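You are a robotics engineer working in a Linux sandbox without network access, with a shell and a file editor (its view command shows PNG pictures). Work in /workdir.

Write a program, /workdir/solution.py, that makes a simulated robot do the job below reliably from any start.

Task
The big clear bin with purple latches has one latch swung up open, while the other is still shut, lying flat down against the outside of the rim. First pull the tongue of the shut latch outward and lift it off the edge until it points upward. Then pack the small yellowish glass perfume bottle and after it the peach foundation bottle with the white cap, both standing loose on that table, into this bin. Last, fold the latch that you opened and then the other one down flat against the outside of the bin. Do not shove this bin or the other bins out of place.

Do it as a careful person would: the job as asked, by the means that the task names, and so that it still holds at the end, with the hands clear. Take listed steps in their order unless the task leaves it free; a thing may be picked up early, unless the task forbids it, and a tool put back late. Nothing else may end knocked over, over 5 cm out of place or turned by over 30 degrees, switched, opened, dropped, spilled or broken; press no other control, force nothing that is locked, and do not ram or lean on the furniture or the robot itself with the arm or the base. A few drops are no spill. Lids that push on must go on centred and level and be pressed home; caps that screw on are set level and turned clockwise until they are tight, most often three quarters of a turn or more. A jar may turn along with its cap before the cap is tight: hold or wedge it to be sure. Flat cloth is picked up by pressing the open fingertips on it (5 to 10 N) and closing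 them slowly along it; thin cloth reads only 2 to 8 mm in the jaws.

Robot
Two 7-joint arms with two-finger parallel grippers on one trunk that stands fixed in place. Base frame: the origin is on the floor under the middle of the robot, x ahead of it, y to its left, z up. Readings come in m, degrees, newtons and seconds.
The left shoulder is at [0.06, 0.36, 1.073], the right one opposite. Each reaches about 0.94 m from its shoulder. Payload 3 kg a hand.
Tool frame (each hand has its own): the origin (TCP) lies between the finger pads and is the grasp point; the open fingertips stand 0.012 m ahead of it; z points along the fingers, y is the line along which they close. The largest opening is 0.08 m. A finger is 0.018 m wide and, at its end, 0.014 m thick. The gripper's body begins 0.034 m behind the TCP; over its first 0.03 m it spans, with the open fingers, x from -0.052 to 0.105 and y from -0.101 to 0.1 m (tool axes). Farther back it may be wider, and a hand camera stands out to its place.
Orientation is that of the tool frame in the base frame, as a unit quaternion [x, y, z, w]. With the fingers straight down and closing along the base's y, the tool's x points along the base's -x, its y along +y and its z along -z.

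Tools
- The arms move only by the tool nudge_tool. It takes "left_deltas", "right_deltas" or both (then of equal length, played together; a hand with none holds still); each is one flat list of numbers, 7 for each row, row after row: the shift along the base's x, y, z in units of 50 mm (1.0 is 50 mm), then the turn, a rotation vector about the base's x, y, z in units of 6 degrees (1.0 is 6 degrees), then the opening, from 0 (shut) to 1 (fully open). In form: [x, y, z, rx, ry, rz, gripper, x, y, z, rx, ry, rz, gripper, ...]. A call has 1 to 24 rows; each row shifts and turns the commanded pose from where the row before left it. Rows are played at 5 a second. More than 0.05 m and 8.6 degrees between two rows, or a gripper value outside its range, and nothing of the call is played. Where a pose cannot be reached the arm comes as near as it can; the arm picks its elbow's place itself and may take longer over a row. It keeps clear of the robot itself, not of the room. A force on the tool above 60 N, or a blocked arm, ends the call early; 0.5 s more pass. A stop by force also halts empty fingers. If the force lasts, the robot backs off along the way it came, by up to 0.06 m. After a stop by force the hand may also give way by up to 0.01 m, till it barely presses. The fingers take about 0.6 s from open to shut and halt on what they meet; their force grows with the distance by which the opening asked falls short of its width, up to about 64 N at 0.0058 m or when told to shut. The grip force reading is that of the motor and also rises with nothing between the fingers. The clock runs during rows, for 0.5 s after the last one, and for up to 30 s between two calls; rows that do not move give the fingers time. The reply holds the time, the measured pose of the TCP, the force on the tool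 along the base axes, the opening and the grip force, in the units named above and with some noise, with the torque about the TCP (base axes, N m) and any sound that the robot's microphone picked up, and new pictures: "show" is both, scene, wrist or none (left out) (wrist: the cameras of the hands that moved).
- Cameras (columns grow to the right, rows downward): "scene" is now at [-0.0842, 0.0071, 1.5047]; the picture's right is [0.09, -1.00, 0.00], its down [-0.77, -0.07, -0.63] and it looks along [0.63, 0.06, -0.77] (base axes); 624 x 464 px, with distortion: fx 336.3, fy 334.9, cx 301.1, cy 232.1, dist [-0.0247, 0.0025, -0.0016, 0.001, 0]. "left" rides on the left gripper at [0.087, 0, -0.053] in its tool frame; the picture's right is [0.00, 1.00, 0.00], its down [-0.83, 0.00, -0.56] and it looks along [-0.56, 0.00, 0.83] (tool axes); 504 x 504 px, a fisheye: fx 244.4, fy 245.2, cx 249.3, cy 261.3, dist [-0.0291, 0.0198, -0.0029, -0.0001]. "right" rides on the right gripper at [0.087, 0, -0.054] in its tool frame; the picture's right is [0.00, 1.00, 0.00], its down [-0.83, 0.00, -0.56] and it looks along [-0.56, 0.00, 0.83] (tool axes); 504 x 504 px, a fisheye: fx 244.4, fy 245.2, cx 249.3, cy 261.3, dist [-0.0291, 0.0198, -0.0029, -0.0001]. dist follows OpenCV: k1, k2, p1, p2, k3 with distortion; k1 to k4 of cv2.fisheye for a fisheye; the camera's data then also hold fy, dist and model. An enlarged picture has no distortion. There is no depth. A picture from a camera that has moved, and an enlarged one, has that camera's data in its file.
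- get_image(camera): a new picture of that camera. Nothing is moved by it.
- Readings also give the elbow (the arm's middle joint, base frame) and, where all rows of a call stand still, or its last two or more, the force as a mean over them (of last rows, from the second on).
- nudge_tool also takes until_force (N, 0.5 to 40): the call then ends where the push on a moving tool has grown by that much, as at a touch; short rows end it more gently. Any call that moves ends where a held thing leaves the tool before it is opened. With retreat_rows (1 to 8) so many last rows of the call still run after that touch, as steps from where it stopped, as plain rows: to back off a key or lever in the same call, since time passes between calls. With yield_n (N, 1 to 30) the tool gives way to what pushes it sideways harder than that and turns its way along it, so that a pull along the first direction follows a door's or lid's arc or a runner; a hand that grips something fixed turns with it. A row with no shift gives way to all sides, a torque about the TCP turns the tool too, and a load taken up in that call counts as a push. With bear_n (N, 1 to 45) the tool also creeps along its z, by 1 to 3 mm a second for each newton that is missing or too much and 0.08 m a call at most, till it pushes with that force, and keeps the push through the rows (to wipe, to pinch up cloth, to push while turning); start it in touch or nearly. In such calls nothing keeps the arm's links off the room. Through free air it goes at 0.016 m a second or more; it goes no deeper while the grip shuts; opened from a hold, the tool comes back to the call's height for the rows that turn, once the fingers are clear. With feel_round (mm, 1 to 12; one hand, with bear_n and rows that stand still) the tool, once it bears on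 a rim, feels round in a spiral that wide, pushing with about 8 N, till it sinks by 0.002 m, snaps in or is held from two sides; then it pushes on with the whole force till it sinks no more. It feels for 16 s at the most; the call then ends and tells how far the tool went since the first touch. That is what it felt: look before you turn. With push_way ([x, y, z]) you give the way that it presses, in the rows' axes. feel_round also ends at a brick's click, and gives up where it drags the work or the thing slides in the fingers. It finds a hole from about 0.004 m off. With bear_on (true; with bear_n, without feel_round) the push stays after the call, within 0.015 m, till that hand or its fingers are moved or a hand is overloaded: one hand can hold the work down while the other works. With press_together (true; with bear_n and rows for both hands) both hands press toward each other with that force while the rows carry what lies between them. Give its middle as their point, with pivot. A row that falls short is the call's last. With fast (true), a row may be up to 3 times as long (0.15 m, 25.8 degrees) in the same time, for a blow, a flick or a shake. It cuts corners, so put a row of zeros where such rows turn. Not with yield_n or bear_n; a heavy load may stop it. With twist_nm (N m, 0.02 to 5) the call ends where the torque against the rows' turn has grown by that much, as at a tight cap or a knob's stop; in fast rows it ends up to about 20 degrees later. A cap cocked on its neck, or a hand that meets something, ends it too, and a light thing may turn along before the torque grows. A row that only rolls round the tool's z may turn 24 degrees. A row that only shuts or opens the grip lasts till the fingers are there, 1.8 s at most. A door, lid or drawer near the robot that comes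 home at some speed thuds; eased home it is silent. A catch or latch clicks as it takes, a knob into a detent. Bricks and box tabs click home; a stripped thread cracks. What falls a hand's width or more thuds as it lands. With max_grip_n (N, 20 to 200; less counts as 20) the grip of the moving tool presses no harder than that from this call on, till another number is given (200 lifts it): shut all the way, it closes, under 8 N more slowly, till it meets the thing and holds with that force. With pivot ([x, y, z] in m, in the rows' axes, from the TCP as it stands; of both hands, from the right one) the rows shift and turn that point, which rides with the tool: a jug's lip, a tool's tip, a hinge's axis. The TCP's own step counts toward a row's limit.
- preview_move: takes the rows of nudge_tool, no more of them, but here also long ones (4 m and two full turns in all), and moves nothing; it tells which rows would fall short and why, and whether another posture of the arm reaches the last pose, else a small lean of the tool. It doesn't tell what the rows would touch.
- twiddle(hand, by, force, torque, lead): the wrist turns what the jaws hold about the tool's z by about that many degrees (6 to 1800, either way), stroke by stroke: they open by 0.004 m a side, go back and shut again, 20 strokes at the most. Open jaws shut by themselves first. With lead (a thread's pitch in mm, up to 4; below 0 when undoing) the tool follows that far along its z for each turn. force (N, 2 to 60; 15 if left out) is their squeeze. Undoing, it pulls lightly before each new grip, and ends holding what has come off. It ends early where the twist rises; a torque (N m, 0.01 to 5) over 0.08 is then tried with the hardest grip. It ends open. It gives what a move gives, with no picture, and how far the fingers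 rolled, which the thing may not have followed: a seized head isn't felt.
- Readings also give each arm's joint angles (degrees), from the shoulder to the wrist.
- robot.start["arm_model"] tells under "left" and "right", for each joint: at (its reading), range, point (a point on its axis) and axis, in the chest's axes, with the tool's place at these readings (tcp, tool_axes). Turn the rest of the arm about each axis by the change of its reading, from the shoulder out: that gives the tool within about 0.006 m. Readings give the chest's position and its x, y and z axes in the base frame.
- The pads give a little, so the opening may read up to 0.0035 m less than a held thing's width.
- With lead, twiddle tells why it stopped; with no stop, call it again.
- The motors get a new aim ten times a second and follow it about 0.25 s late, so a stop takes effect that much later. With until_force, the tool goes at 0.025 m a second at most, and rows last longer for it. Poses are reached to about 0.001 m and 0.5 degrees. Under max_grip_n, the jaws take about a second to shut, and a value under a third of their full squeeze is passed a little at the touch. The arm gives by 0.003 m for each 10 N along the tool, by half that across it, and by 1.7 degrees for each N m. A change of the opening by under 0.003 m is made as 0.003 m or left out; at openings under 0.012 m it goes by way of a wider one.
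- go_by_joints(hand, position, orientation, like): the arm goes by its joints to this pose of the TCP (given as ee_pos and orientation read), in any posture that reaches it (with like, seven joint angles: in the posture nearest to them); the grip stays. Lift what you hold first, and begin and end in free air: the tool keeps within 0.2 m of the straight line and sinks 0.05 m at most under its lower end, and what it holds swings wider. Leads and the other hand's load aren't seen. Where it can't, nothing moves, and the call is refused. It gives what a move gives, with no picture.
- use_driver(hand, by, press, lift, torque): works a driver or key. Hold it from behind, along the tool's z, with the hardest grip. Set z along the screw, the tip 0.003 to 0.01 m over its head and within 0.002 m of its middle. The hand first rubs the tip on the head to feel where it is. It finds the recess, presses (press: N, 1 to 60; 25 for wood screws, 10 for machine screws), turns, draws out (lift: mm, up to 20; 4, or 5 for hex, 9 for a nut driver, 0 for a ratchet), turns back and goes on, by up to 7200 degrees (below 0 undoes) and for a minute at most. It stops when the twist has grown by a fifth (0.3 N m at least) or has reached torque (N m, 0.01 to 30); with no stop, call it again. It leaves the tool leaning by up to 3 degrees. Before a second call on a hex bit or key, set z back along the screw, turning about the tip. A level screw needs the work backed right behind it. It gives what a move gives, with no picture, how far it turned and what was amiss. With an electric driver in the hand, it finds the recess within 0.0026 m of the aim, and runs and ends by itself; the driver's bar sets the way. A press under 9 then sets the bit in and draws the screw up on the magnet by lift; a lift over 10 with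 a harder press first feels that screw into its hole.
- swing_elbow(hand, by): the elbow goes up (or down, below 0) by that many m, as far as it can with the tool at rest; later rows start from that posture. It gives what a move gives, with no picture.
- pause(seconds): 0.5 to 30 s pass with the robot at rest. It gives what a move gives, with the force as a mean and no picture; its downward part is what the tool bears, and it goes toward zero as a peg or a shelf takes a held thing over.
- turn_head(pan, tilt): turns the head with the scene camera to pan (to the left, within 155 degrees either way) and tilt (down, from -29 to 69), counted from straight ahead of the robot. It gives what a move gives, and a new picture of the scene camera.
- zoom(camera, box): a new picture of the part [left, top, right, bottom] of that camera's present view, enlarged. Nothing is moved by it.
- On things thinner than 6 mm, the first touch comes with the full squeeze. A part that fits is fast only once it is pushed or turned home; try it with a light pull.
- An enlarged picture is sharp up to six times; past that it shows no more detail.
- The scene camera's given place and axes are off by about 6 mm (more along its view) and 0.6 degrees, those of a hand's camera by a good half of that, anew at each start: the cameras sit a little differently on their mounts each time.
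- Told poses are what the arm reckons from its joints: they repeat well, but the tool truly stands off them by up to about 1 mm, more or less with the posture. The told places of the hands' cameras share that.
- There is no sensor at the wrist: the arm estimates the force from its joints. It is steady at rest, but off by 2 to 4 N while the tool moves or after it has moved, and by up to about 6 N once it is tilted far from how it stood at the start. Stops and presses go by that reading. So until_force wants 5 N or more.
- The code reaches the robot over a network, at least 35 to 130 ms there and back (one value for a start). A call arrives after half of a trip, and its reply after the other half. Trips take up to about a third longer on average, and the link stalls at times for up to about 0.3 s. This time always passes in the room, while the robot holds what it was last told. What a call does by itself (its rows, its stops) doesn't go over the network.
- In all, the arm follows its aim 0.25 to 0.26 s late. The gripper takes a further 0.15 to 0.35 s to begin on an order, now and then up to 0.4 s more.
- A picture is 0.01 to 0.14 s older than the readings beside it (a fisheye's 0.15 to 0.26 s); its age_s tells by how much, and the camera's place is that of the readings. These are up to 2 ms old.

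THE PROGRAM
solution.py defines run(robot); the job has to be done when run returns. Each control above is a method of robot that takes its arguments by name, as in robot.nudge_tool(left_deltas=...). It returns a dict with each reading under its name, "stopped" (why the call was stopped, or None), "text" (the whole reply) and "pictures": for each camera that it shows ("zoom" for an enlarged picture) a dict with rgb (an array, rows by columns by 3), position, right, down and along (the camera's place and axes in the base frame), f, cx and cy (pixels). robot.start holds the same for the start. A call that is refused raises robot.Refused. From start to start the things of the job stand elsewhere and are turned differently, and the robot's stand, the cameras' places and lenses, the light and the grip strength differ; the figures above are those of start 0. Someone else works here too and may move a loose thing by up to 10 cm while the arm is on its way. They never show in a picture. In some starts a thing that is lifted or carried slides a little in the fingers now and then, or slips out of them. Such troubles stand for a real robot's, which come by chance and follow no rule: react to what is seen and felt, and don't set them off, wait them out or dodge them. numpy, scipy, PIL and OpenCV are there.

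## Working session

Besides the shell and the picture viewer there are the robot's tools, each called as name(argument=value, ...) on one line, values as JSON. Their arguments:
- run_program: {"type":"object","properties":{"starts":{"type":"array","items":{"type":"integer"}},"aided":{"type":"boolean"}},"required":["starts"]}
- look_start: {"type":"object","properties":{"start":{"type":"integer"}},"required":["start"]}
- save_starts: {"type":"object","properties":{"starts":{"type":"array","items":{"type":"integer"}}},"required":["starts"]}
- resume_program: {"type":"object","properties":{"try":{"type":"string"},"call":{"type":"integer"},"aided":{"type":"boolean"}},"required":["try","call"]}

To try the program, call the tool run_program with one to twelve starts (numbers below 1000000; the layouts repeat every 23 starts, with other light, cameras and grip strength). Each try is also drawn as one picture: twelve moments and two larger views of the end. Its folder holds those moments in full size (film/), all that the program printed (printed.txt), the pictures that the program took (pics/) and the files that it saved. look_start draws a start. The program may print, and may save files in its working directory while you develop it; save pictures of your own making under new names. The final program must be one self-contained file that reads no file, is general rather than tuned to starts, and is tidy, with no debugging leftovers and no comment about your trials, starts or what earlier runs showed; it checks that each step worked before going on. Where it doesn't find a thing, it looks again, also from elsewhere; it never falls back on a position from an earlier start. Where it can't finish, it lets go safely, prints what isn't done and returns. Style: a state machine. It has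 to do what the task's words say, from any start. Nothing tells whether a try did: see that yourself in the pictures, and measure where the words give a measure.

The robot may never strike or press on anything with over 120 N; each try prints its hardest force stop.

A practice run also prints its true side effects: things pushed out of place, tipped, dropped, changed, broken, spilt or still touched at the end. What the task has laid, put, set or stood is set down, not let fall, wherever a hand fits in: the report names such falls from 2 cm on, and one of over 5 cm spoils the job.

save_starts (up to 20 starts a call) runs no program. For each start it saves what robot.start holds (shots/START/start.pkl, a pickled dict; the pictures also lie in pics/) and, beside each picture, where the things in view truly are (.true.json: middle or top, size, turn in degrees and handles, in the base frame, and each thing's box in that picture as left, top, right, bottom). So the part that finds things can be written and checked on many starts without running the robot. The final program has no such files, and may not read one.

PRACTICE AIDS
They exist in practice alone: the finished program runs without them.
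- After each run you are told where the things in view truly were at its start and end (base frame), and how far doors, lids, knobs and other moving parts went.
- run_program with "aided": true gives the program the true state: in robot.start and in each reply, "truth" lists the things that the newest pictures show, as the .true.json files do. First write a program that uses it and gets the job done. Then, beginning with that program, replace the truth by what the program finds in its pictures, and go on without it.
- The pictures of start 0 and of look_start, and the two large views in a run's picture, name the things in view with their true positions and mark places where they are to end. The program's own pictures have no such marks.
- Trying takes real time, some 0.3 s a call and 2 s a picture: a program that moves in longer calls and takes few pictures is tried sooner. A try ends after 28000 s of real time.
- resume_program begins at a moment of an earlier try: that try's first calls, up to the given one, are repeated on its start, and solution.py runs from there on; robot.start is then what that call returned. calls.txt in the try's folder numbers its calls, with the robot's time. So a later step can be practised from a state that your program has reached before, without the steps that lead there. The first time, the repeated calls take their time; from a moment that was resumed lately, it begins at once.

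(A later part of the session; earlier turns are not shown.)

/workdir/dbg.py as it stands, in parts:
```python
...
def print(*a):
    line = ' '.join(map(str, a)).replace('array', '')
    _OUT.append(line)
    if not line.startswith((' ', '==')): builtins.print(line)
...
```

resume_program(try="092_start144077", call=325, aided=true)

```text
start 144077: the program ran to its end; ended at 464 s after 15 calls; force stops 0; side effects: none; picture: runs/095_start144077/film.png
truly, at the start (base frame, m): purple bin latch middle [0.726, 0.125, 0.91], turned to 0.0 degrees (shut 0.0, open 180.0); slim perfume bottle middle [0.792, -0.259, 0.786], turned -115.0 degrees; brow kit bin middle [0.71, 0.313, 0.831], turned 5.0 degrees; peach foundation bottle middle [0.833, -0.166, 0.8], turned 17.0 degrees; purple bin latch middle [0.694, 0.5, 0.927], turned to 180.0 degrees (shut 0.0, open 180.0)
truly, at the end (base frame, m): purple bin latch middle [0.726, 0.124, 0.91], turned to 11.7 degrees (shut 0.0, open 180.0); slim perfume bottle middle [0.735, 0.37, 0.838], turned -25.0 degrees; brow kit bin middle [0.71, 0.313, 0.831], turned 5.0 degrees; peach foundation bottle middle [0.663, 0.374, 0.852], turned 60.0 degrees; purple bin latch middle [0.694, 0.501, 0.927], turned to 180.0 degrees (shut 0.0, open 180.0); navy brow kit middle [0.749, 0.221, 0.823], turned 113.0 degrees; mascara bag middle [0.77, 0.233, 0.799], turned 95.0 degrees; mascara bag middle [0.664, 0.225, 0.799], turned 92.0 degrees; mascara bag middle [0.771, 0.235, 0.763], turned 96.0 degrees; mascara bag middle [0.663, 0.227, 0.763], turned 94.0 degrees; blush lip balm middle [0.904, 0.191, 0.834], turned 0.0 degrees; blush lip balm middle [0.932, 0.164, 0.834], turned 169.0 degrees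; peach lip balm middle [0.883, 0.183, 0.755], turned 5.0 degrees; lip balm bag middle [0.94, 0.167, 0.805], turned 7.0 degrees; peach lip balm middle [0.965, 0.187, 0.834], turned 13.0 degrees; lip balm bag middle [0.939, 0.167, 0.765], turned 5.0 degrees
truly, parts that move: purple bin latch turns from 0 (shut) to 180 (open) degrees: 0 at the start, 0 to 0 on the way, 0 at the end; purple bin latch turns from 0 (shut) to 180 (open) degrees: 180 at the start, 180 to 180 on the way, 180 at the end; purple bin latch turns from 0 (shut) to 180 (open) degrees: 0.1 at the start, 0.1 to 180 on the way, 11.7 at the end; purple bin latch turns from 0 (shut) to 180 (open) degrees: 180 at the start, 180 to 180 on the way, 180 at the end
start 453.6 [0.7261, 0.1308, 0.9034] [1.6, -2.0, 1.7] w 0.0195 g 19.6 None  [('purple', [0.726, 0.125, 0.91], 8.5), ('purple', [0.694, 0.501, 0.927], 180.0)]
jaws 0.000 454.9 [0.7261, 0.1308, 0.9034] [1.4, -2.0, 1.7] w 0.0195 g 19.6 None  [('purple', [0.726, 0.125, 0.91], 8.5), ('purple', [0.694, 0.501, 0.927], 180.0)]
jaws 0.000 456.3 [0.7261, 0.1308, 0.9034] [1.4, -2.0, 1.7] w 0.0195 g 19.9 None  [('purple', [0.726, 0.125, 0.91], 8.5), ('purple', [0.694, 0.501, 0.927], 180.0)]
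jaws 0.000 457.6 [0.7261, 0.1308, 0.9034] [1.5, -1.9, 1.7] w 0.0195 g 20.1 None  [('purple', [0.726, 0.125, 0.91], 8.5), ('purple', [0.694, 0.501, 0.927], 180.0)]
jaws 0.000 458.9 [0.7261, 0.1309, 0.9034] [1.3, -1.9, 1.6] w 0.0195 g 20.0 None  [('purple', [0.726, 0.125, 0.91], 8.5), ('purple', [0.694, 0.501, 0.927], 180.0)]
move (0, 0, -3) (0, 0, 0) 460.5 [0.7261, 0.1309, 0.9034] [0.6, -1.7, 6.8] w 0.0195 g 20.0 None  [('purple', [0.726, 0.125, 0.91], 8.5), ('purple', [0.694, 0.501, 0.927], 180.0)]
move (0, 0, -3) (0, 0, 0) 462.0 [0.7261, 0.1309, 0.9034] [-3.1, 0.2, 13.1] w 0.0195 g 19.8 None  [('purple', [0.726, 0.125, 0.91], 8.5), ('purple', [0.694, 0.501, 0.927], 180.0)]
jaws 0.034 464.2 [0.7261, 0.1309, 0.9033] [1.0, -1.2, -0.1] w 0.0335 g 0.1 None  [('purple', [0.726, 0.124, 0.91], 11.7), ('purple', [0.694, 0.501, 0.927], 180.0)]
```

```bash
cd /workdir && cat src/*.py > solution.py && cmp solution.py solution_clean_v12.py && python3 -c "
import random
random.seed(1202)
want=[0,1,2,6,8,9,10,11,13,14,20,21]
n=[random.randrange(5000,43000)*23+k for k in want]
print(n)"
```

```text
[583418, 824643, 741844, 442940, 207790, 761332, 578920, 550654, 652316, 128446, 900769, 359787]
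```

run_program(starts=[583418,824643,741844,442940,207790,761332,578920,550654,652316,128446,900769,359787])

```text
start 583418: the program ran to its end; ended at 432 s after 320 calls; force stops 0; side effects: none; picture: runs/096_start583418/film.png
truly, at the start (base frame, m): purple bin latch middle [0.701, -0.128, 0.904], turned to 0.0 degrees (shut 0.0, open 180.0); slim perfume bottle middle [0.707, -0.337, 0.781], turned 60.0 degrees; brow kit bin middle [0.706, 0.06, 0.826], turned -1.0 degrees; peach foundation bottle middle [0.605, -0.243, 0.795], turned 77.0 degrees; purple bin latch middle [0.711, 0.248, 0.921], turned to 180.0 degrees (shut 0.0, open 180.0); mascara bag middle [0.651, -0.022, 0.794], turned 85.0 degrees; navy brow kit middle [0.735, -0.035, 0.818], turned 107.0 degrees; cream brow kit middle [0.668, 0.126, 0.782], turned 106.0 degrees
truly, at the end (base frame, m): purple bin latch middle [0.701, -0.129, 0.904], turned to 0.0 degrees (shut 0.0, open 180.0); slim perfume bottle middle [0.737, 0.111, 0.833], turned 77.0 degrees; brow kit bin middle [0.706, 0.059, 0.826], turned -2.0 degrees; peach foundation bottle middle [0.667, 0.124, 0.847], turned 88.0 degrees; purple bin latch middle [0.711, 0.247, 0.904], turned to 0.0 degrees (shut 0.0, open 180.0); wand concealer bag middle [0.231, 0.729, 0.905], turned 8.0 degrees; wand concealer bag middle [0.226, 0.727, 0.869], turned 99.0 degrees; wand concealer bag middle [0.292, 0.727, 0.832], turned 7.0 degrees; wand concealer bag middle [0.212, 0.75, 0.833], turned 172.0 degrees; wand concealer bag middle [0.535, 0.742, 0.886], turned -7.0 degrees; wand concealer bag middle [0.483, 0.646, 0.831], turned 157.0 degrees; lip balm bag middle [0.276, 0.632, 0.785], turned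 -55.0 degrees; lip balm bag middle [0.341, 0.61, 0.783], turned 175.0 degrees; wand concealer bag middle [0.351, 0.684, 0.788], turned -94.0 degrees; wand concealer bag middle [0.39, 0.689, 0.791], turned -55.0 degrees; bagged bin middle [0.274, 0.692, 0.793], turned -6.0 degrees
truly, parts that move: purple bin latch turns from 0 (shut) to 180 (open) degrees: 0 at the start, 0 to 121.5 on the way, 121.5 at the end; purple bin latch turns from 0 (shut) to 180 (open) degrees: 180 at the start, 180 to 180 on the way, 180 at the end; purple bin latch turns from 0 (shut) to 180 (open) degrees: 180 at the start, -0 to 180 on the way, 0 at the end; purple bin latch turns from 0 (shut) to 180 (open) degrees: 180 at the start, 11.1 to 180 on the way, 11.1 at the end; purple bin latch turns from 0 (shut) to 180 (open) degrees: 10.7 at the start, 10.7 to 10.7 on the way, 10.7 at the end; purple bin latch turns from 0 (shut) to 180 (open) degrees: 180 at the start, 180 to 180 on the way, 180 at the end; purple bin latch turns from 0 (shut) to 180 (open) degrees: 0 at the start, 0 to 0 on the way, 0 at the end; purple bin latch turns from 0 (shut) to 180 (open) degrees: 10.5 at the start, -0 to 10.5 on the way, 0 at the end
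Done.

start 824643: the program ran to its end; ended at 421 s after 319 calls; force stops 0; side effects: none; picture: runs/096_start824643/film.png
truly, at the start (base frame, m): purple bin latch middle [0.72, 0.071, 0.918], turned to 0.0 degrees (shut 0.0, open 180.0); slim perfume bottle middle [0.638, 0.015, 0.794], turned -141.0 degrees; brow kit bin middle [0.707, 0.259, 0.839], turned 4.0 degrees; peach foundation bottle middle [0.599, -0.31, 0.808], turned 139.0 degrees; purple bin latch middle [0.693, 0.446, 0.934], turned to 180.0 degrees (shut 0.0, open 180.0); cream brow kit middle [0.662, 0.32, 0.795], turned 112.0 degrees; mascara bag middle [0.647, 0.338, 0.771], turned 95.0 degrees; wand concealer bag middle [0.53, 0.76, 0.906], turned -23.0 degrees
truly, at the end (base frame, m): purple bin latch middle [0.72, 0.07, 0.918], turned to 0.0 degrees (shut 0.0, open 180.0); slim perfume bottle middle [0.735, 0.315, 0.846], turned 156.0 degrees; brow kit bin middle [0.707, 0.258, 0.839], turned 4.0 degrees; peach foundation bottle middle [0.662, 0.317, 0.86], turned -25.0 degrees; purple bin latch middle [0.694, 0.446, 0.918], turned to 0.0 degrees (shut 0.0, open 180.0); wand concealer bag middle [0.108, 0.786, 0.919], turned 15.0 degrees; wand concealer bag middle [0.37, 0.737, 0.844], turned 166.0 degrees; wand concealer bag middle [0.409, 0.839, 0.899], turned 0.0 degrees; wand concealer bag middle [0.53, 0.76, 0.906], turned -23.0 degrees; wand concealer bag middle [0.104, 0.783, 0.883], turned 106.0 degrees; wand concealer bag middle [0.17, 0.792, 0.845], turned 14.0 degrees; wand concealer bag middle [0.494, 0.739, 0.85], turned 1.0 degrees; lip balm bag middle [0.233, 0.683, 0.796], turned -178.0 degrees; wand concealer bag middle [0.381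, 0.862, 0.866], turned 177.0 degrees; wand concealer bag middle [0.271, 0.768, 0.804], turned -47.0 degrees; wand concealer bag middle [0.233, 0.757, 0.801], turned -87.0 degrees
truly, parts that move: purple bin latch turns from 0 (shut) to 180 (open) degrees: 0 at the start, 0 to 180 on the way, 0 at the end; purple bin latch turns from 0 (shut) to 180 (open) degrees: 180 at the start, -0 to 180 on the way, -0 at the end; purple bin latch turns from 0 (shut) to 180 (open) degrees: 180 at the start, 180 to 180 on the way, 180 at the end; purple bin latch turns from 0 (shut) to 180 (open) degrees: 180 at the start, 0 to 180 on the way, 0 at the end; purple bin latch turns from 0 (shut) to 180 (open) degrees: 0 at the start, 0 to 0 on the way, 0 at the end
Done.

start 741844: the program ran to its end; ended at 443 s after 366 calls; force stops 0; side effects: none; picture: runs/096_start741844/film.png
truly, at the start (base frame, m): purple bin latch middle [0.502, -0.426, 0.917], turned to 0.0 degrees (shut 0.0, open 180.0); slim perfume bottle middle [0.391, -0.733, 0.794], turned -149.0 degrees; brow kit bin middle [0.645, -0.305, 0.839], turned -50.0 degrees; peach foundation bottle middle [0.252, -0.696, 0.808], turned -75.0 degrees; purple bin latch middle [0.789, -0.184, 0.934], turned to 180.0 degrees (shut 0.0, open 180.0)
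truly, at the end (base frame, m): purple bin latch middle [0.502, -0.425, 0.917], turned to 0.0 degrees (shut 0.0, open 180.0); slim perfume bottle middle [0.706, -0.292, 0.846], turned -64.0 degrees; brow kit bin middle [0.645, -0.304, 0.839], turned -50.0 degrees; peach foundation bottle middle [0.67, -0.228, 0.86], turned -1.0 degrees; purple bin latch middle [0.789, -0.183, 0.917], turned to 0.0 degrees (shut 0.0, open 180.0)
truly, parts that move: purple bin latch turns from 0 (shut) to 180 (open) degrees: 0 at the start, 0 to 0.2 on the way, 0.2 at the end; purple bin latch turns from 0 (shut) to 180 (open) degrees: 180 at the start, 180 to 180 on the way, 180 at the end; purple bin latch turns from 0 (shut) to 180 (open) degrees: 25.3 at the start, 17 to 180 on the way, 17 at the end; purple bin latch turns from 0 (shut) to 180 (open) degrees: 11.1 at the start, 11.1 to 11.1 on the way, 11.1 at the end; purple bin latch turns from 0 (shut) to 180 (open) degrees: 10.7 at the start, -0 to 10.7 on the way, 0 at the end; purple bin latch turns from 0 (shut) to 180 (open) degrees: 180 at the start, 12.2 to 180 on the way, 12.2 at the end; purple bin latch turns from 0 (shut) to 180 (open) degrees: 0 at the start, 0 to 0 on the way, 0 at the end; purple bin latch turns from 0 (shut) to 180 (open) degrees: 10.9 at the start, 10.9 to 10.9 on the way, 10.9 at the end
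STOW: the perfume bottle is not in the fingers
Done.

start 442940: the program ran to its end; ended at 417 s after 318 calls; force stops 0; side effects: none; picture: runs/096_start442940/film.png
truly, at the start (base frame, m): purple bin latch middle [0.702, 0.042, 0.902], turned to 0.0 degrees (shut 0.0, open 180.0); slim perfume bottle middle [0.564, -0.287, 0.778], turned -63.0 degrees; brow kit bin middle [0.711, 0.23, 0.823], turned -3.0 degrees; peach foundation bottle middle [0.545, -0.097, 0.792], turned -14.0 degrees; purple bin latch middle [0.72, 0.418, 0.919], turned to 180.0 degrees (shut 0.0, open 180.0); cream brow kit middle [0.674, 0.296, 0.779], turned 105.0 degrees
truly, at the end (base frame, m): purple bin latch middle [0.704, 0.044, 0.902], turned to 0.0 degrees (shut 0.0, open 180.0); slim perfume bottle middle [0.742, 0.286, 0.83], turned 13.0 degrees; brow kit bin middle [0.712, 0.232, 0.823], turned -2.0 degrees; peach foundation bottle middle [0.674, 0.301, 0.844], turned 27.0 degrees; purple bin latch middle [0.72, 0.42, 0.902], turned to 0.0 degrees (shut 0.0, open 180.0); wand concealer bag middle [0.134, 0.784, 0.903], turned 11.0 degrees
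truly, parts that move: purple bin latch turns from 0 (shut) to 180 (open) degrees: 0 at the start, 0 to 0 on the way, 0 at the end; purple bin latch turns from 0 (shut) to 180 (open) degrees: 180 at the start, 180 to 180 on the way, 180 at the end; purple bin latch turns from 0 (shut) to 180 (open) degrees: 1.3 at the start, 1.3 to 1.3 on the way, 1.3 at the end; purple bin latch turns from 0 (shut) to 180 (open) degrees: 25.8 at the start, 25.8 to 125.2 on the way, 125.2 at the end; purple bin latch turns from 0 (shut) to 180 (open) degrees: 180 at the start, -0 to 180 on the way, 0 at the end; purple bin latch turns from 0 (shut) to 180 (open) degrees: 180 at the start, 13.5 to 180 on the way, 13.5 at the end; purple bin latch turns from 0 (shut) to 180 (open) degrees: 180 at the start, 180 to 180 on the way, 180 at the end; purple bin latch turns from 0 (shut) to 180 (open) degrees: 10.7 at the start, -0 to 10.7 on the way, 0 at the end
Done.

start 207790: the program ran to its end; ended at 552 s after 397 calls; force stops 0; side effects: none; picture: runs/096_start207790/film.png
truly, at the start (base frame, m): purple bin latch middle [0.708, 0.112, 0.906], turned to 0.0 degrees (shut 0.0, open 180.0); slim perfume bottle middle [0.602, -0.368, 0.783], turned 113.0 degrees; brow kit bin middle [0.652, 0.292, 0.828], turned 17.0 degrees; peach foundation bottle middle [0.74, -0.066, 0.797], turned 122.0 degrees; purple bin latch middle [0.597, 0.471, 0.923], turned to 180.0 degrees (shut 0.0, open 180.0); cream brow kit middle [0.595, 0.342, 0.784], turned 125.0 degrees; mascara bag middle [0.576, 0.355, 0.76], turned 108.0 degrees
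truly, at the end (base frame, m): purple bin latch middle [0.708, 0.112, 0.906], turned to 0.0 degrees (shut 0.0, open 180.0); slim perfume bottle middle [0.665, 0.349, 0.835], turned 168.0 degrees; brow kit bin middle [0.653, 0.292, 0.828], turned 17.0 degrees; peach foundation bottle middle [0.593, 0.34, 0.849], turned -63.0 degrees; purple bin latch middle [0.597, 0.471, 0.906], turned to 0.0 degrees (shut 0.0, open 180.0); wand concealer bag middle [0.487, 0.764, 0.895], turned -20.0 degrees; wand concealer bag middle [0.362, 0.838, 0.888], turned 2.0 degrees; wand concealer bag middle [0.327, 0.734, 0.832], turned 167.0 degrees; wand concealer bag middle [0.451, 0.742, 0.839], turned 3.0 degrees; wand concealer bag middle [0.333, 0.859, 0.854], turned 179.0 degrees
truly, parts that move: purple bin latch turns from 0 (shut) to 180 (open) degrees: 0 at the start, 0 to 0 on the way, 0 at the end; purple bin latch turns from 0 (shut) to 180 (open) degrees: 180 at the start, -0 to 180 on the way, 0 at the end; purple bin latch turns from 0 (shut) to 180 (open) degrees: 0.1 at the start, 0.1 to 123 on the way, 123 at the end; purple bin latch turns from 0 (shut) to 180 (open) degrees: 180 at the start, 6 to 180 on the way, 6 at the end; purple bin latch turns from 0 (shut) to 180 (open) degrees: 180 at the start, 11.3 to 180 on the way, 11.3 at the end; purple bin latch turns from 0 (shut) to 180 (open) degrees: 180 at the start, -0 to 180 on the way, 0 at the end; purple bin latch turns from 0 (shut) to 180 (open) degrees: 180 at the start, 180 to 180 on the way, 180 at the end
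SET_ASIDE: the perfume bottle is not in the fingers
Done.

start 761332: the program ran to its end; ended at 474 s after 348 calls; force stops 0; side effects: none; picture: runs/096_start761332/film.png
truly, at the start (base frame, m): purple bin latch middle [0.681, 0.113, 0.918], turned to 0.0 degrees (shut 0.0, open 180.0); slim perfume bottle middle [0.733, -0.344, 0.795], turned 109.0 degrees; brow kit bin middle [0.694, 0.3, 0.84], turned -4.0 degrees; peach foundation bottle middle [0.669, -0.121, 0.809], turned -54.0 degrees; purple bin latch middle [0.708, 0.488, 0.935], turned to 180.0 degrees (shut 0.0, open 180.0); mascara bag middle [0.636, 0.221, 0.808], turned 83.0 degrees
truly, at the end (base frame, m): purple bin latch middle [0.682, 0.115, 0.918], turned to 0.0 degrees (shut 0.0, open 180.0); slim perfume bottle middle [0.724, 0.353, 0.847], turned 121.0 degrees; brow kit bin middle [0.695, 0.302, 0.84], turned -4.0 degrees; peach foundation bottle middle [0.656, 0.369, 0.861], turned -15.0 degrees; purple bin latch middle [0.708, 0.49, 0.918], turned to 0.0 degrees (shut 0.0, open 180.0)
truly, parts that move: purple bin latch turns from 0 (shut) to 180 (open) degrees: 0 at the start, 0 to 0 on the way, 0 at the end; purple bin latch turns from 0 (shut) to 180 (open) degrees: 180 at the start, 180 to 180 on the way, 180 at the end; purple bin latch turns from 0 (shut) to 180 (open) degrees: 0.2 at the start, 0.2 to 0.2 on the way, 0.2 at the end; purple bin latch turns from 0 (shut) to 180 (open) degrees: 180 at the start, 2.6 to 180 on the way, 2.6 at the end; purple bin latch turns from 0 (shut) to 180 (open) degrees: 25.2 at the start, 0 to 123.5 on the way, 0 at the end; purple bin latch turns from 0 (shut) to 180 (open) degrees: 180 at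 the start, -0 to 180 on the way, 0 at the end; purple bin latch turns from 0 (shut) to 180 (open) degrees: 180 at the start, 0 to 180 on the way, 0 at the end; purple bin latch turns from 0 (shut) to 180 (open) degrees: 11 at the start, 11 to 11 on the way, 11 at the end
Done.

start 578920: the program ran to its end; ended at 449 s after 345 calls; force stops 0; side effects: none; picture: runs/096_start578920/film.png
truly, at the start (base frame, m): purple bin latch middle [0.642, 0.02, 0.899], turned to 0.0 degrees (shut 0.0, open 180.0); slim perfume bottle middle [0.709, -0.191, 0.775], turned -105.0 degrees; brow kit bin middle [0.636, 0.208, 0.82], turned 2.0 degrees; peach foundation bottle middle [0.587, -0.37, 0.789], turned -44.0 degrees; purple bin latch middle [0.63, 0.396, 0.916], turned to 180.0 degrees (shut 0.0, open 180.0); cream brow kit middle [0.594, 0.271, 0.776], turned 109.0 degrees; mascara bag middle [0.586, 0.123, 0.788], turned 89.0 degrees; navy brow kit middle [0.67, 0.114, 0.812], turned 110.0 degrees; cream brow kit middle [0.665, 0.263, 0.776], turned 113.0 degrees; mascara bag middle [0.579, 0.289, 0.752], turned 92.0 degrees
truly, at the end (base frame, m): purple bin latch middle [0.642, 0.023, 0.899], turned to 0.0 degrees (shut 0.0, open 180.0); slim perfume bottle middle [0.663, 0.267, 0.827], turned -29.0 degrees; brow kit bin middle [0.636, 0.211, 0.82], turned 2.0 degrees; peach foundation bottle middle [0.592, 0.273, 0.841], turned -7.0 degrees; purple bin latch middle [0.63, 0.399, 0.899], turned to 0.0 degrees (shut 0.0, open 180.0); wand concealer bag middle [0.138, 0.771, 0.9], turned 10.0 degrees; wand concealer bag middle [0.442, 0.795, 0.881], turned -5.0 degrees; wand concealer bag middle [0.394, 0.697, 0.825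], turned 159.0 degrees; wand concealer bag middle [0.133, 0.769, 0.864], turned 101.0 degrees; wand concealer bag middle [0.556, 0.706, 0.888], turned -28.0 degrees; wand concealer bag middle [0.2, 0.771, 0.827], turned 9.0 degrees; wand concealer bag middle [0.417, 0.82, 0.847], turned 171.0 degrees; lip balm bag middle [0.253, 0.657, 0.777], turned 177.0 degrees
truly, parts that move: purple bin latch turns from 0 (shut) to 180 (open) degrees: 0 at the start, 0 to 0 on the way, 0 at the end; purple bin latch turns from 0 (shut) to 180 (open) degrees: 180 at the start, 180 to 180 on the way, 180 at the end; purple bin latch turns from 0 (shut) to 180 (open) degrees: -0 at the start, -0 to -0 on the way, -0 at the end; purple bin latch turns from 0 (shut) to 180 (open) degrees: 180 at the start, 180 to 180 on the way, 180 at the end; purple bin latch turns from 0 (shut) to 180 (open) degrees: 0.6 at the start, 0.6 to 0.6 on the way, 0.6 at the end; purple bin latch turns from 0 (shut) to 180 (open) degrees: 22 at the start, 22 to 22 on the way, 22 at the end; purple bin latch turns from 0 (shut) to 180 (open) degrees: 180 at the start, 10.4 to 180 on the way, 10.4 at the end; purple bin latch turns from 0 (shut) to 180 (open) degrees: 123 at the start, 0 to 123 on the way, 0 at the end
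Done.

start 550654: the program ran to its end; ended at 481 s after 350 calls; force stops 0; side effects: none; picture: runs/096_start550654/film.png
truly, at the start (base frame, m): purple bin latch middle [0.712, 0.031, 0.91], turned to 0.0 degrees (shut 0.0, open 180.0); slim perfume bottle middle [0.631, -0.377, 0.786], turned -175.0 degrees; brow kit bin middle [0.724, 0.218, 0.831], turned -4.0 degrees; peach foundation bottle middle [0.764, -0.116, 0.8], turned -82.0 degrees; purple bin latch middle [0.737, 0.406, 0.927], turned to 180.0 degrees (shut 0.0, open 180.0)
truly, at the end (base frame, m): purple bin latch middle [0.712, 0.031, 0.91], turned to 0.0 degrees (shut 0.0, open 180.0); slim perfume bottle middle [0.756, 0.269, 0.838], turned -58.0 degrees; brow kit bin middle [0.724, 0.218, 0.831], turned -4.0 degrees; peach foundation bottle middle [0.688, 0.285, 0.852], turned 65.0 degrees; purple bin latch middle [0.737, 0.406, 0.91], turned to 0.0 degrees (shut 0.0, open 180.0); wand concealer bag middle [0.414, 0.71, 0.836], turned 161.0 degrees; wand concealer bag middle [0.463, 0.808, 0.892], turned -5.0 degrees; wand concealer bag middle [0.22, 0.785, 0.838], turned 8.0 degrees; wand concealer bag middle [0.576, 0.718, 0.899], turned -28.0 degrees; lip balm bag middle [0.273, 0.67, 0.789], turned 177.0 degrees; wand concealer bag middle [0.437, 0.833, 0.858], turned 171.0 degrees; wand concealer bag middle [0.319, 0.751, 0.796], turned -55.0 degrees; wand concealer bag middle [0.28, 0.744, 0.793], turned -92.0 degrees
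truly, parts that move: purple bin latch turns from 0 (shut) to 180 (open) degrees: 0 at the start, 0 to 180 on the way, 0 at the end; purple bin latch turns from 0 (shut) to 180 (open) degrees: 180 at the start, -0 to 180 on the way, 0 at the end
Done.

start 652316: the program ran to its end; ended at 450 s after 339 calls; force stops 0; side effects: none; picture: runs/096_start652316/film.png
truly, at the start (base frame, m): purple bin latch middle [0.691, 0.099, 0.916], turned to 0.0 degrees (shut 0.0, open 180.0); slim perfume bottle middle [0.718, 0.002, 0.793], turned 134.0 degrees; brow kit bin middle [0.674, 0.286, 0.838], turned 5.0 degrees; peach foundation bottle middle [0.547, -0.059, 0.807], turned 6.0 degrees; purple bin latch middle [0.657, 0.474, 0.933], turned to 180.0 degrees (shut 0.0, open 180.0)
truly, at the end (base frame, m): purple bin latch middle [0.692, 0.097, 0.916], turned to 0.0 degrees (shut 0.0, open 180.0); slim perfume bottle middle [0.698, 0.339, 0.845], turned 55.0 degrees; brow kit bin middle [0.674, 0.284, 0.838], turned 6.0 degrees; peach foundation bottle middle [0.625, 0.345, 0.859], turned 45.0 degrees; purple bin latch middle [0.656, 0.472, 0.916], turned to 0.0 degrees (shut 0.0, open 180.0); wand concealer bag middle [0.29, 0.724, 0.843], turned 169.0 degrees; wand concealer bag middle [0.026, 0.757, 0.917], turned 19.0 degrees
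truly, parts that move: purple bin latch turns from 0 (shut) to 180 (open) degrees: 0 at the start, 0 to 180 on the way, 11.4 at the end; purple bin latch turns from 0 (shut) to 180 (open) degrees: 180 at the start, 180 to 180 on the way, 180 at the end; purple bin latch turns from 0 (shut) to 180 (open) degrees: 0.2 at the start, 0.2 to 0.2 on the way, 0.2 at the end; purple bin latch turns from 0 (shut) to 180 (open) degrees: 10.9 at the start, 7.3 to 11.5 on the way, 11.5 at the end; purple bin latch turns from 0 (shut) to 180 (open) degrees: 180 at the start, 180 to 180 on the way, 180 at the end; purple bin latch turns from 0 (shut) to 180 (open) degrees: 180 at the start, 180 to 180 on the way, 180 at the end; purple bin latch turns from 0 (shut) to 180 (open) degrees: -0 at the start, -0 to -0 on the way, -0 at the end; purple bin latch turns from 0 (shut) to 180 (open) degrees: 180 at the start, 180 to 180 on the way, 180 at the end
Done.

start 128446: the program ran to its end; ended at 520 s after 375 calls; force stops 0; side effects: none; picture: runs/096_start128446/film.png
truly, at the start (base frame, m): purple bin latch middle [0.706, 0.068, 0.906], turned to 0.0 degrees (shut 0.0, open 180.0); slim perfume bottle middle [0.672, -0.474, 0.782], turned 1.0 degrees; brow kit bin middle [0.704, 0.256, 0.827], turned 1.0 degrees; peach foundation bottle middle [0.71, -0.231, 0.796], turned 167.0 degrees; purple bin latch middle [0.702, 0.444, 0.923], turned to 180.0 degrees (shut 0.0, open 180.0)
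truly, at the end (base frame, m): purple bin latch middle [0.706, 0.067, 0.906], turned to 0.0 degrees (shut 0.0, open 180.0); slim perfume bottle middle [0.734, 0.309, 0.834], turned 68.0 degrees; brow kit bin middle [0.704, 0.255, 0.827], turned 1.0 degrees; peach foundation bottle middle [0.663, 0.318, 0.848], turned -147.0 degrees; purple bin latch middle [0.702, 0.443, 0.906], turned to 0.0 degrees (shut 0.0, open 180.0); wand concealer bag middle [0.356, 0.722, 0.832], turned 164.0 degrees; wand concealer bag middle [0.517, 0.742, 0.894], turned -24.0 degrees; wand concealer bag middle [0.48, 0.722, 0.839], turned 0.0 degrees; lip balm bag middle [0.219, 0.671, 0.784], turned -179.0 degrees
truly, parts that move: purple bin latch turns from 0 (shut) to 180 (open) degrees: 0 at the start, 0 to 119.8 on the way, 119.8 at the end; purple bin latch turns from 0 (shut) to 180 (open) degrees: 180 at the start, 180 to 180 on the way, 180 at the end; purple bin latch turns from 0 (shut) to 180 (open) degrees: 180 at the start, -0 to 180 on the way, 0 at the end; purple bin latch turns from 0 (shut) to 180 (open) degrees: 180 at the start, 11 to 180 on the way, 11 at the end; purple bin latch turns from 0 (shut) to 180 (open) degrees: -0 at the start, -0 to -0 on the way, -0 at the end; purple bin latch turns from 0 (shut) to 180 (open) degrees: 0 at the start, 0 to 0 on the way, 0 at the end; purple bin latch turns from 0 (shut) to 180 (open) degrees: 10.9 at the start, -0 to 10.9 on the way, 0 at the end
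Done.

start 900769: the program ran to its end; ended at 540 s after 379 calls; force stops 0; side effects: none; picture: runs/096_start900769/film.png
truly, at the start (base frame, m): purple bin latch middle [0.685, -0.041, 0.913], turned to 0.0 degrees (shut 0.0, open 180.0); slim perfume bottle middle [0.779, -0.357, 0.79], turned -145.0 degrees; brow kit bin middle [0.7, 0.147, 0.835], turned -4.0 degrees; peach foundation bottle middle [0.708, -0.253, 0.804], turned 55.0 degrees; purple bin latch middle [0.715, 0.334, 0.93], turned to 180.0 degrees (shut 0.0, open 180.0); mascara bag middle [0.641, 0.067, 0.803], turned 82.0 degrees; navy brow kit middle [0.724, 0.05, 0.827], turned 104.0 degrees
truly, at the end (base frame, m): purple bin latch middle [0.686, -0.039, 0.913], turned to 0.0 degrees (shut 0.0, open 180.0); slim perfume bottle middle [0.734, 0.201, 0.842], turned -98.0 degrees; brow kit bin middle [0.7, 0.148, 0.835], turned -5.0 degrees; peach foundation bottle middle [0.663, 0.217, 0.856], turned 16.0 degrees; purple bin latch middle [0.715, 0.336, 0.913], turned to 0.0 degrees (shut 0.0, open 180.0); wand concealer bag middle [0.168, 0.751, 0.914], turned 13.0 degrees; wand concealer bag middle [0.163, 0.749, 0.878], turned 104.0 degrees; wand concealer bag middle [0.47, 0.791, 0.895], turned -2.0 degrees; wand concealer bag middle [0.427, 0.691, 0.84], turned 163.0 degrees; wand concealer bag middle [0.229, 0.755, 0.841], turned 12.0 degrees; lip balm bag middle [0.289, 0.643, 0.792], turned 180.0 degrees; wand concealer bag middle [0.443, 0.815, 0.861], turned 174.0 degrees; wand concealer bag middle [0.291, 0.717, 0.797], turned -89.0 degrees; wand concealer bag middle [0.33, 0.726, 0.8], turned -50.0 degrees; lip balm bag middle [0.221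, 0.658, 0.794], turned -50.0 degrees; wand concealer bag middle [0.589, 0.707, 0.902], turned -25.0 degrees
truly, parts that move: purple bin latch turns from 0 (shut) to 180 (open) degrees: 0 at the start, 0 to 19.8 on the way, 19.8 at the end; purple bin latch turns from 0 (shut) to 180 (open) degrees: 180 at the start, 180 to 180 on the way, 180 at the end; purple bin latch turns from 0 (shut) to 180 (open) degrees: 116.1 at the start, 0 to 177.7 on the way, 0 at the end; purple bin latch turns from 0 (shut) to 180 (open) degrees: 180 at the start, -0 to 180 on the way, 0 at the end; purple bin latch turns from 0 (shut) to 180 (open) degrees: -0 at the start, -0 to -0 on the way, 0 at the end
Done.

start 359787: the program ran to its end; ended at 468 s after 350 calls; force stops 0; side effects: none; picture: runs/096_start359787/film.png
truly, at the start (base frame, m): purple bin latch middle [0.634, 0.113, 0.918], turned to 0.0 degrees (shut 0.0, open 180.0); slim perfume bottle middle [0.667, -0.311, 0.795], turned -68.0 degrees; brow kit bin middle [0.647, 0.3, 0.84], turned -4.0 degrees; peach foundation bottle middle [0.537, -0.322, 0.809], turned 46.0 degrees; purple bin latch middle [0.66, 0.488, 0.935], turned to 180.0 degrees (shut 0.0, open 180.0); cream brow kit middle [0.611, 0.367, 0.796], turned 104.0 degrees; navy brow kit middle [0.672, 0.204, 0.832], turned 104.0 degrees; mascara bag middle [0.588, 0.22, 0.808], turned 83.0 degrees; cream brow kit middle [0.681, 0.352, 0.796], turned 107.0 degrees; mascara bag middle [0.598, 0.387, 0.772], turned 87.0 degrees; mascara bag middle [0.694, 0.212, 0.808], turned 86.0 degrees; silver mascara middle [0.856, 0.43, 0.87], turned 19.0 degrees; mascara bag middle [0.707, 0.38, 0.772], turned 87.0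 degrees; mascara bag middle [0.587, 0.222, 0.772], turned 86.0 degrees
truly, at the end (base frame, m): purple bin latch middle [0.635, 0.113, 0.918], turned to 0.0 degrees (shut 0.0, open 180.0); slim perfume bottle middle [0.678, 0.353, 0.847], turned 15.0 degrees; brow kit bin middle [0.647, 0.301, 0.84], turned -4.0 degrees; peach foundation bottle middle [0.608, 0.368, 0.861], turned -109.0 degrees; purple bin latch middle [0.66, 0.488, 0.918], turned to 0.0 degrees (shut 0.0, open 180.0); wand concealer bag middle [0.38, 0.827, 0.9], turned -1.0 degrees; wand concealer bag middle [0.499, 0.746, 0.907], turned -24.0 degrees; wand concealer bag middle [0.338, 0.727, 0.844], turned 164.0 degrees; wand concealer bag middle [0.462, 0.726, 0.851], turned -1.0 degrees; wand concealer bag middle [0.353, 0.851, 0.866], turned 175.0 degrees; wand concealer bag middle [0.241, 0.76, 0.805], turned -50.0 degrees; wand concealer bag middle [0.501, 0.84, 0.89], turned -150.0 degrees; lip balm bag middle [0.438, 0.733, 0.813], turned 95.0 degrees
truly, parts that move: purple bin latch turns from 0 (shut) to 180 (open) degrees: 0 at the start, 0 to 0.1 on the way, 0.1 at the end; purple bin latch turns from 0 (shut) to 180 (open) degrees: 180 at the start, -0 to 180 on the way, 0 at the end; purple bin latch turns from 0 (shut) to 180 (open) degrees: 24.1 at the start, 12.9 to 180 on the way, 12.9 at the end; purple bin latch turns from 0 (shut) to 180 (open) degrees: 180 at the start, 180 to 180 on the way, 180 at the end; purple bin latch turns from 0 (shut) to 180 (open) degrees: 180 at the start, 11.3 to 180 on the way, 11.3 at the end; purple bin latch turns from 0 (shut) to 180 (open) degrees: 11.1 at the start, 11.1 to 11.1 on the way, 11.1 at the end; purple bin latch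 turns from 0 (shut) to 180 (open) degrees: 180 at the start, 180 to 180 on the way, 180 at the end; purple bin latch turns from 0 (shut) to 180 (open) degrees: 3.2 at the start, -0 to 3.2 on the way, 0 at the end
Done.
```

```bash
cd /workdir && python3 lint.py; grep -n -i "truth\|pickle\|open(\|debug\|todo\|earlier\|practice\|layout\|start [0-9]" solution.py; grep -n "print(" solution.py; awk 'length > 120' solution.py | wc -l; python3 -c "
import random
random.seed(1203)
want=[22,2,1,13,5,15,17,7,19,8,4,12]
print([random.randrange(5000,43000)*23+k for k in want])"
```

```text
1898 lines
1331:                print(f'{state.name}: {trouble}')
1336:        print('Done.' if state is State.DONE else 'Not done: ' + '; '.join(self.left_to_do()) + '.')
1366:                print(f'setting the bottle down: {trouble}')
1378:                print(f'withdrawing: {trouble}')
1491:            print(f'Searching for the bin, since {trouble}.')
1544:            print(f'The {kind.name} left the fingers over the bin and is not on the table, but is not seen clearly.')
0
[422877, 659895, 396889, 503713, 636047, 844805, 959577, 744632, 986374, 577331, 424078, 863409]
```

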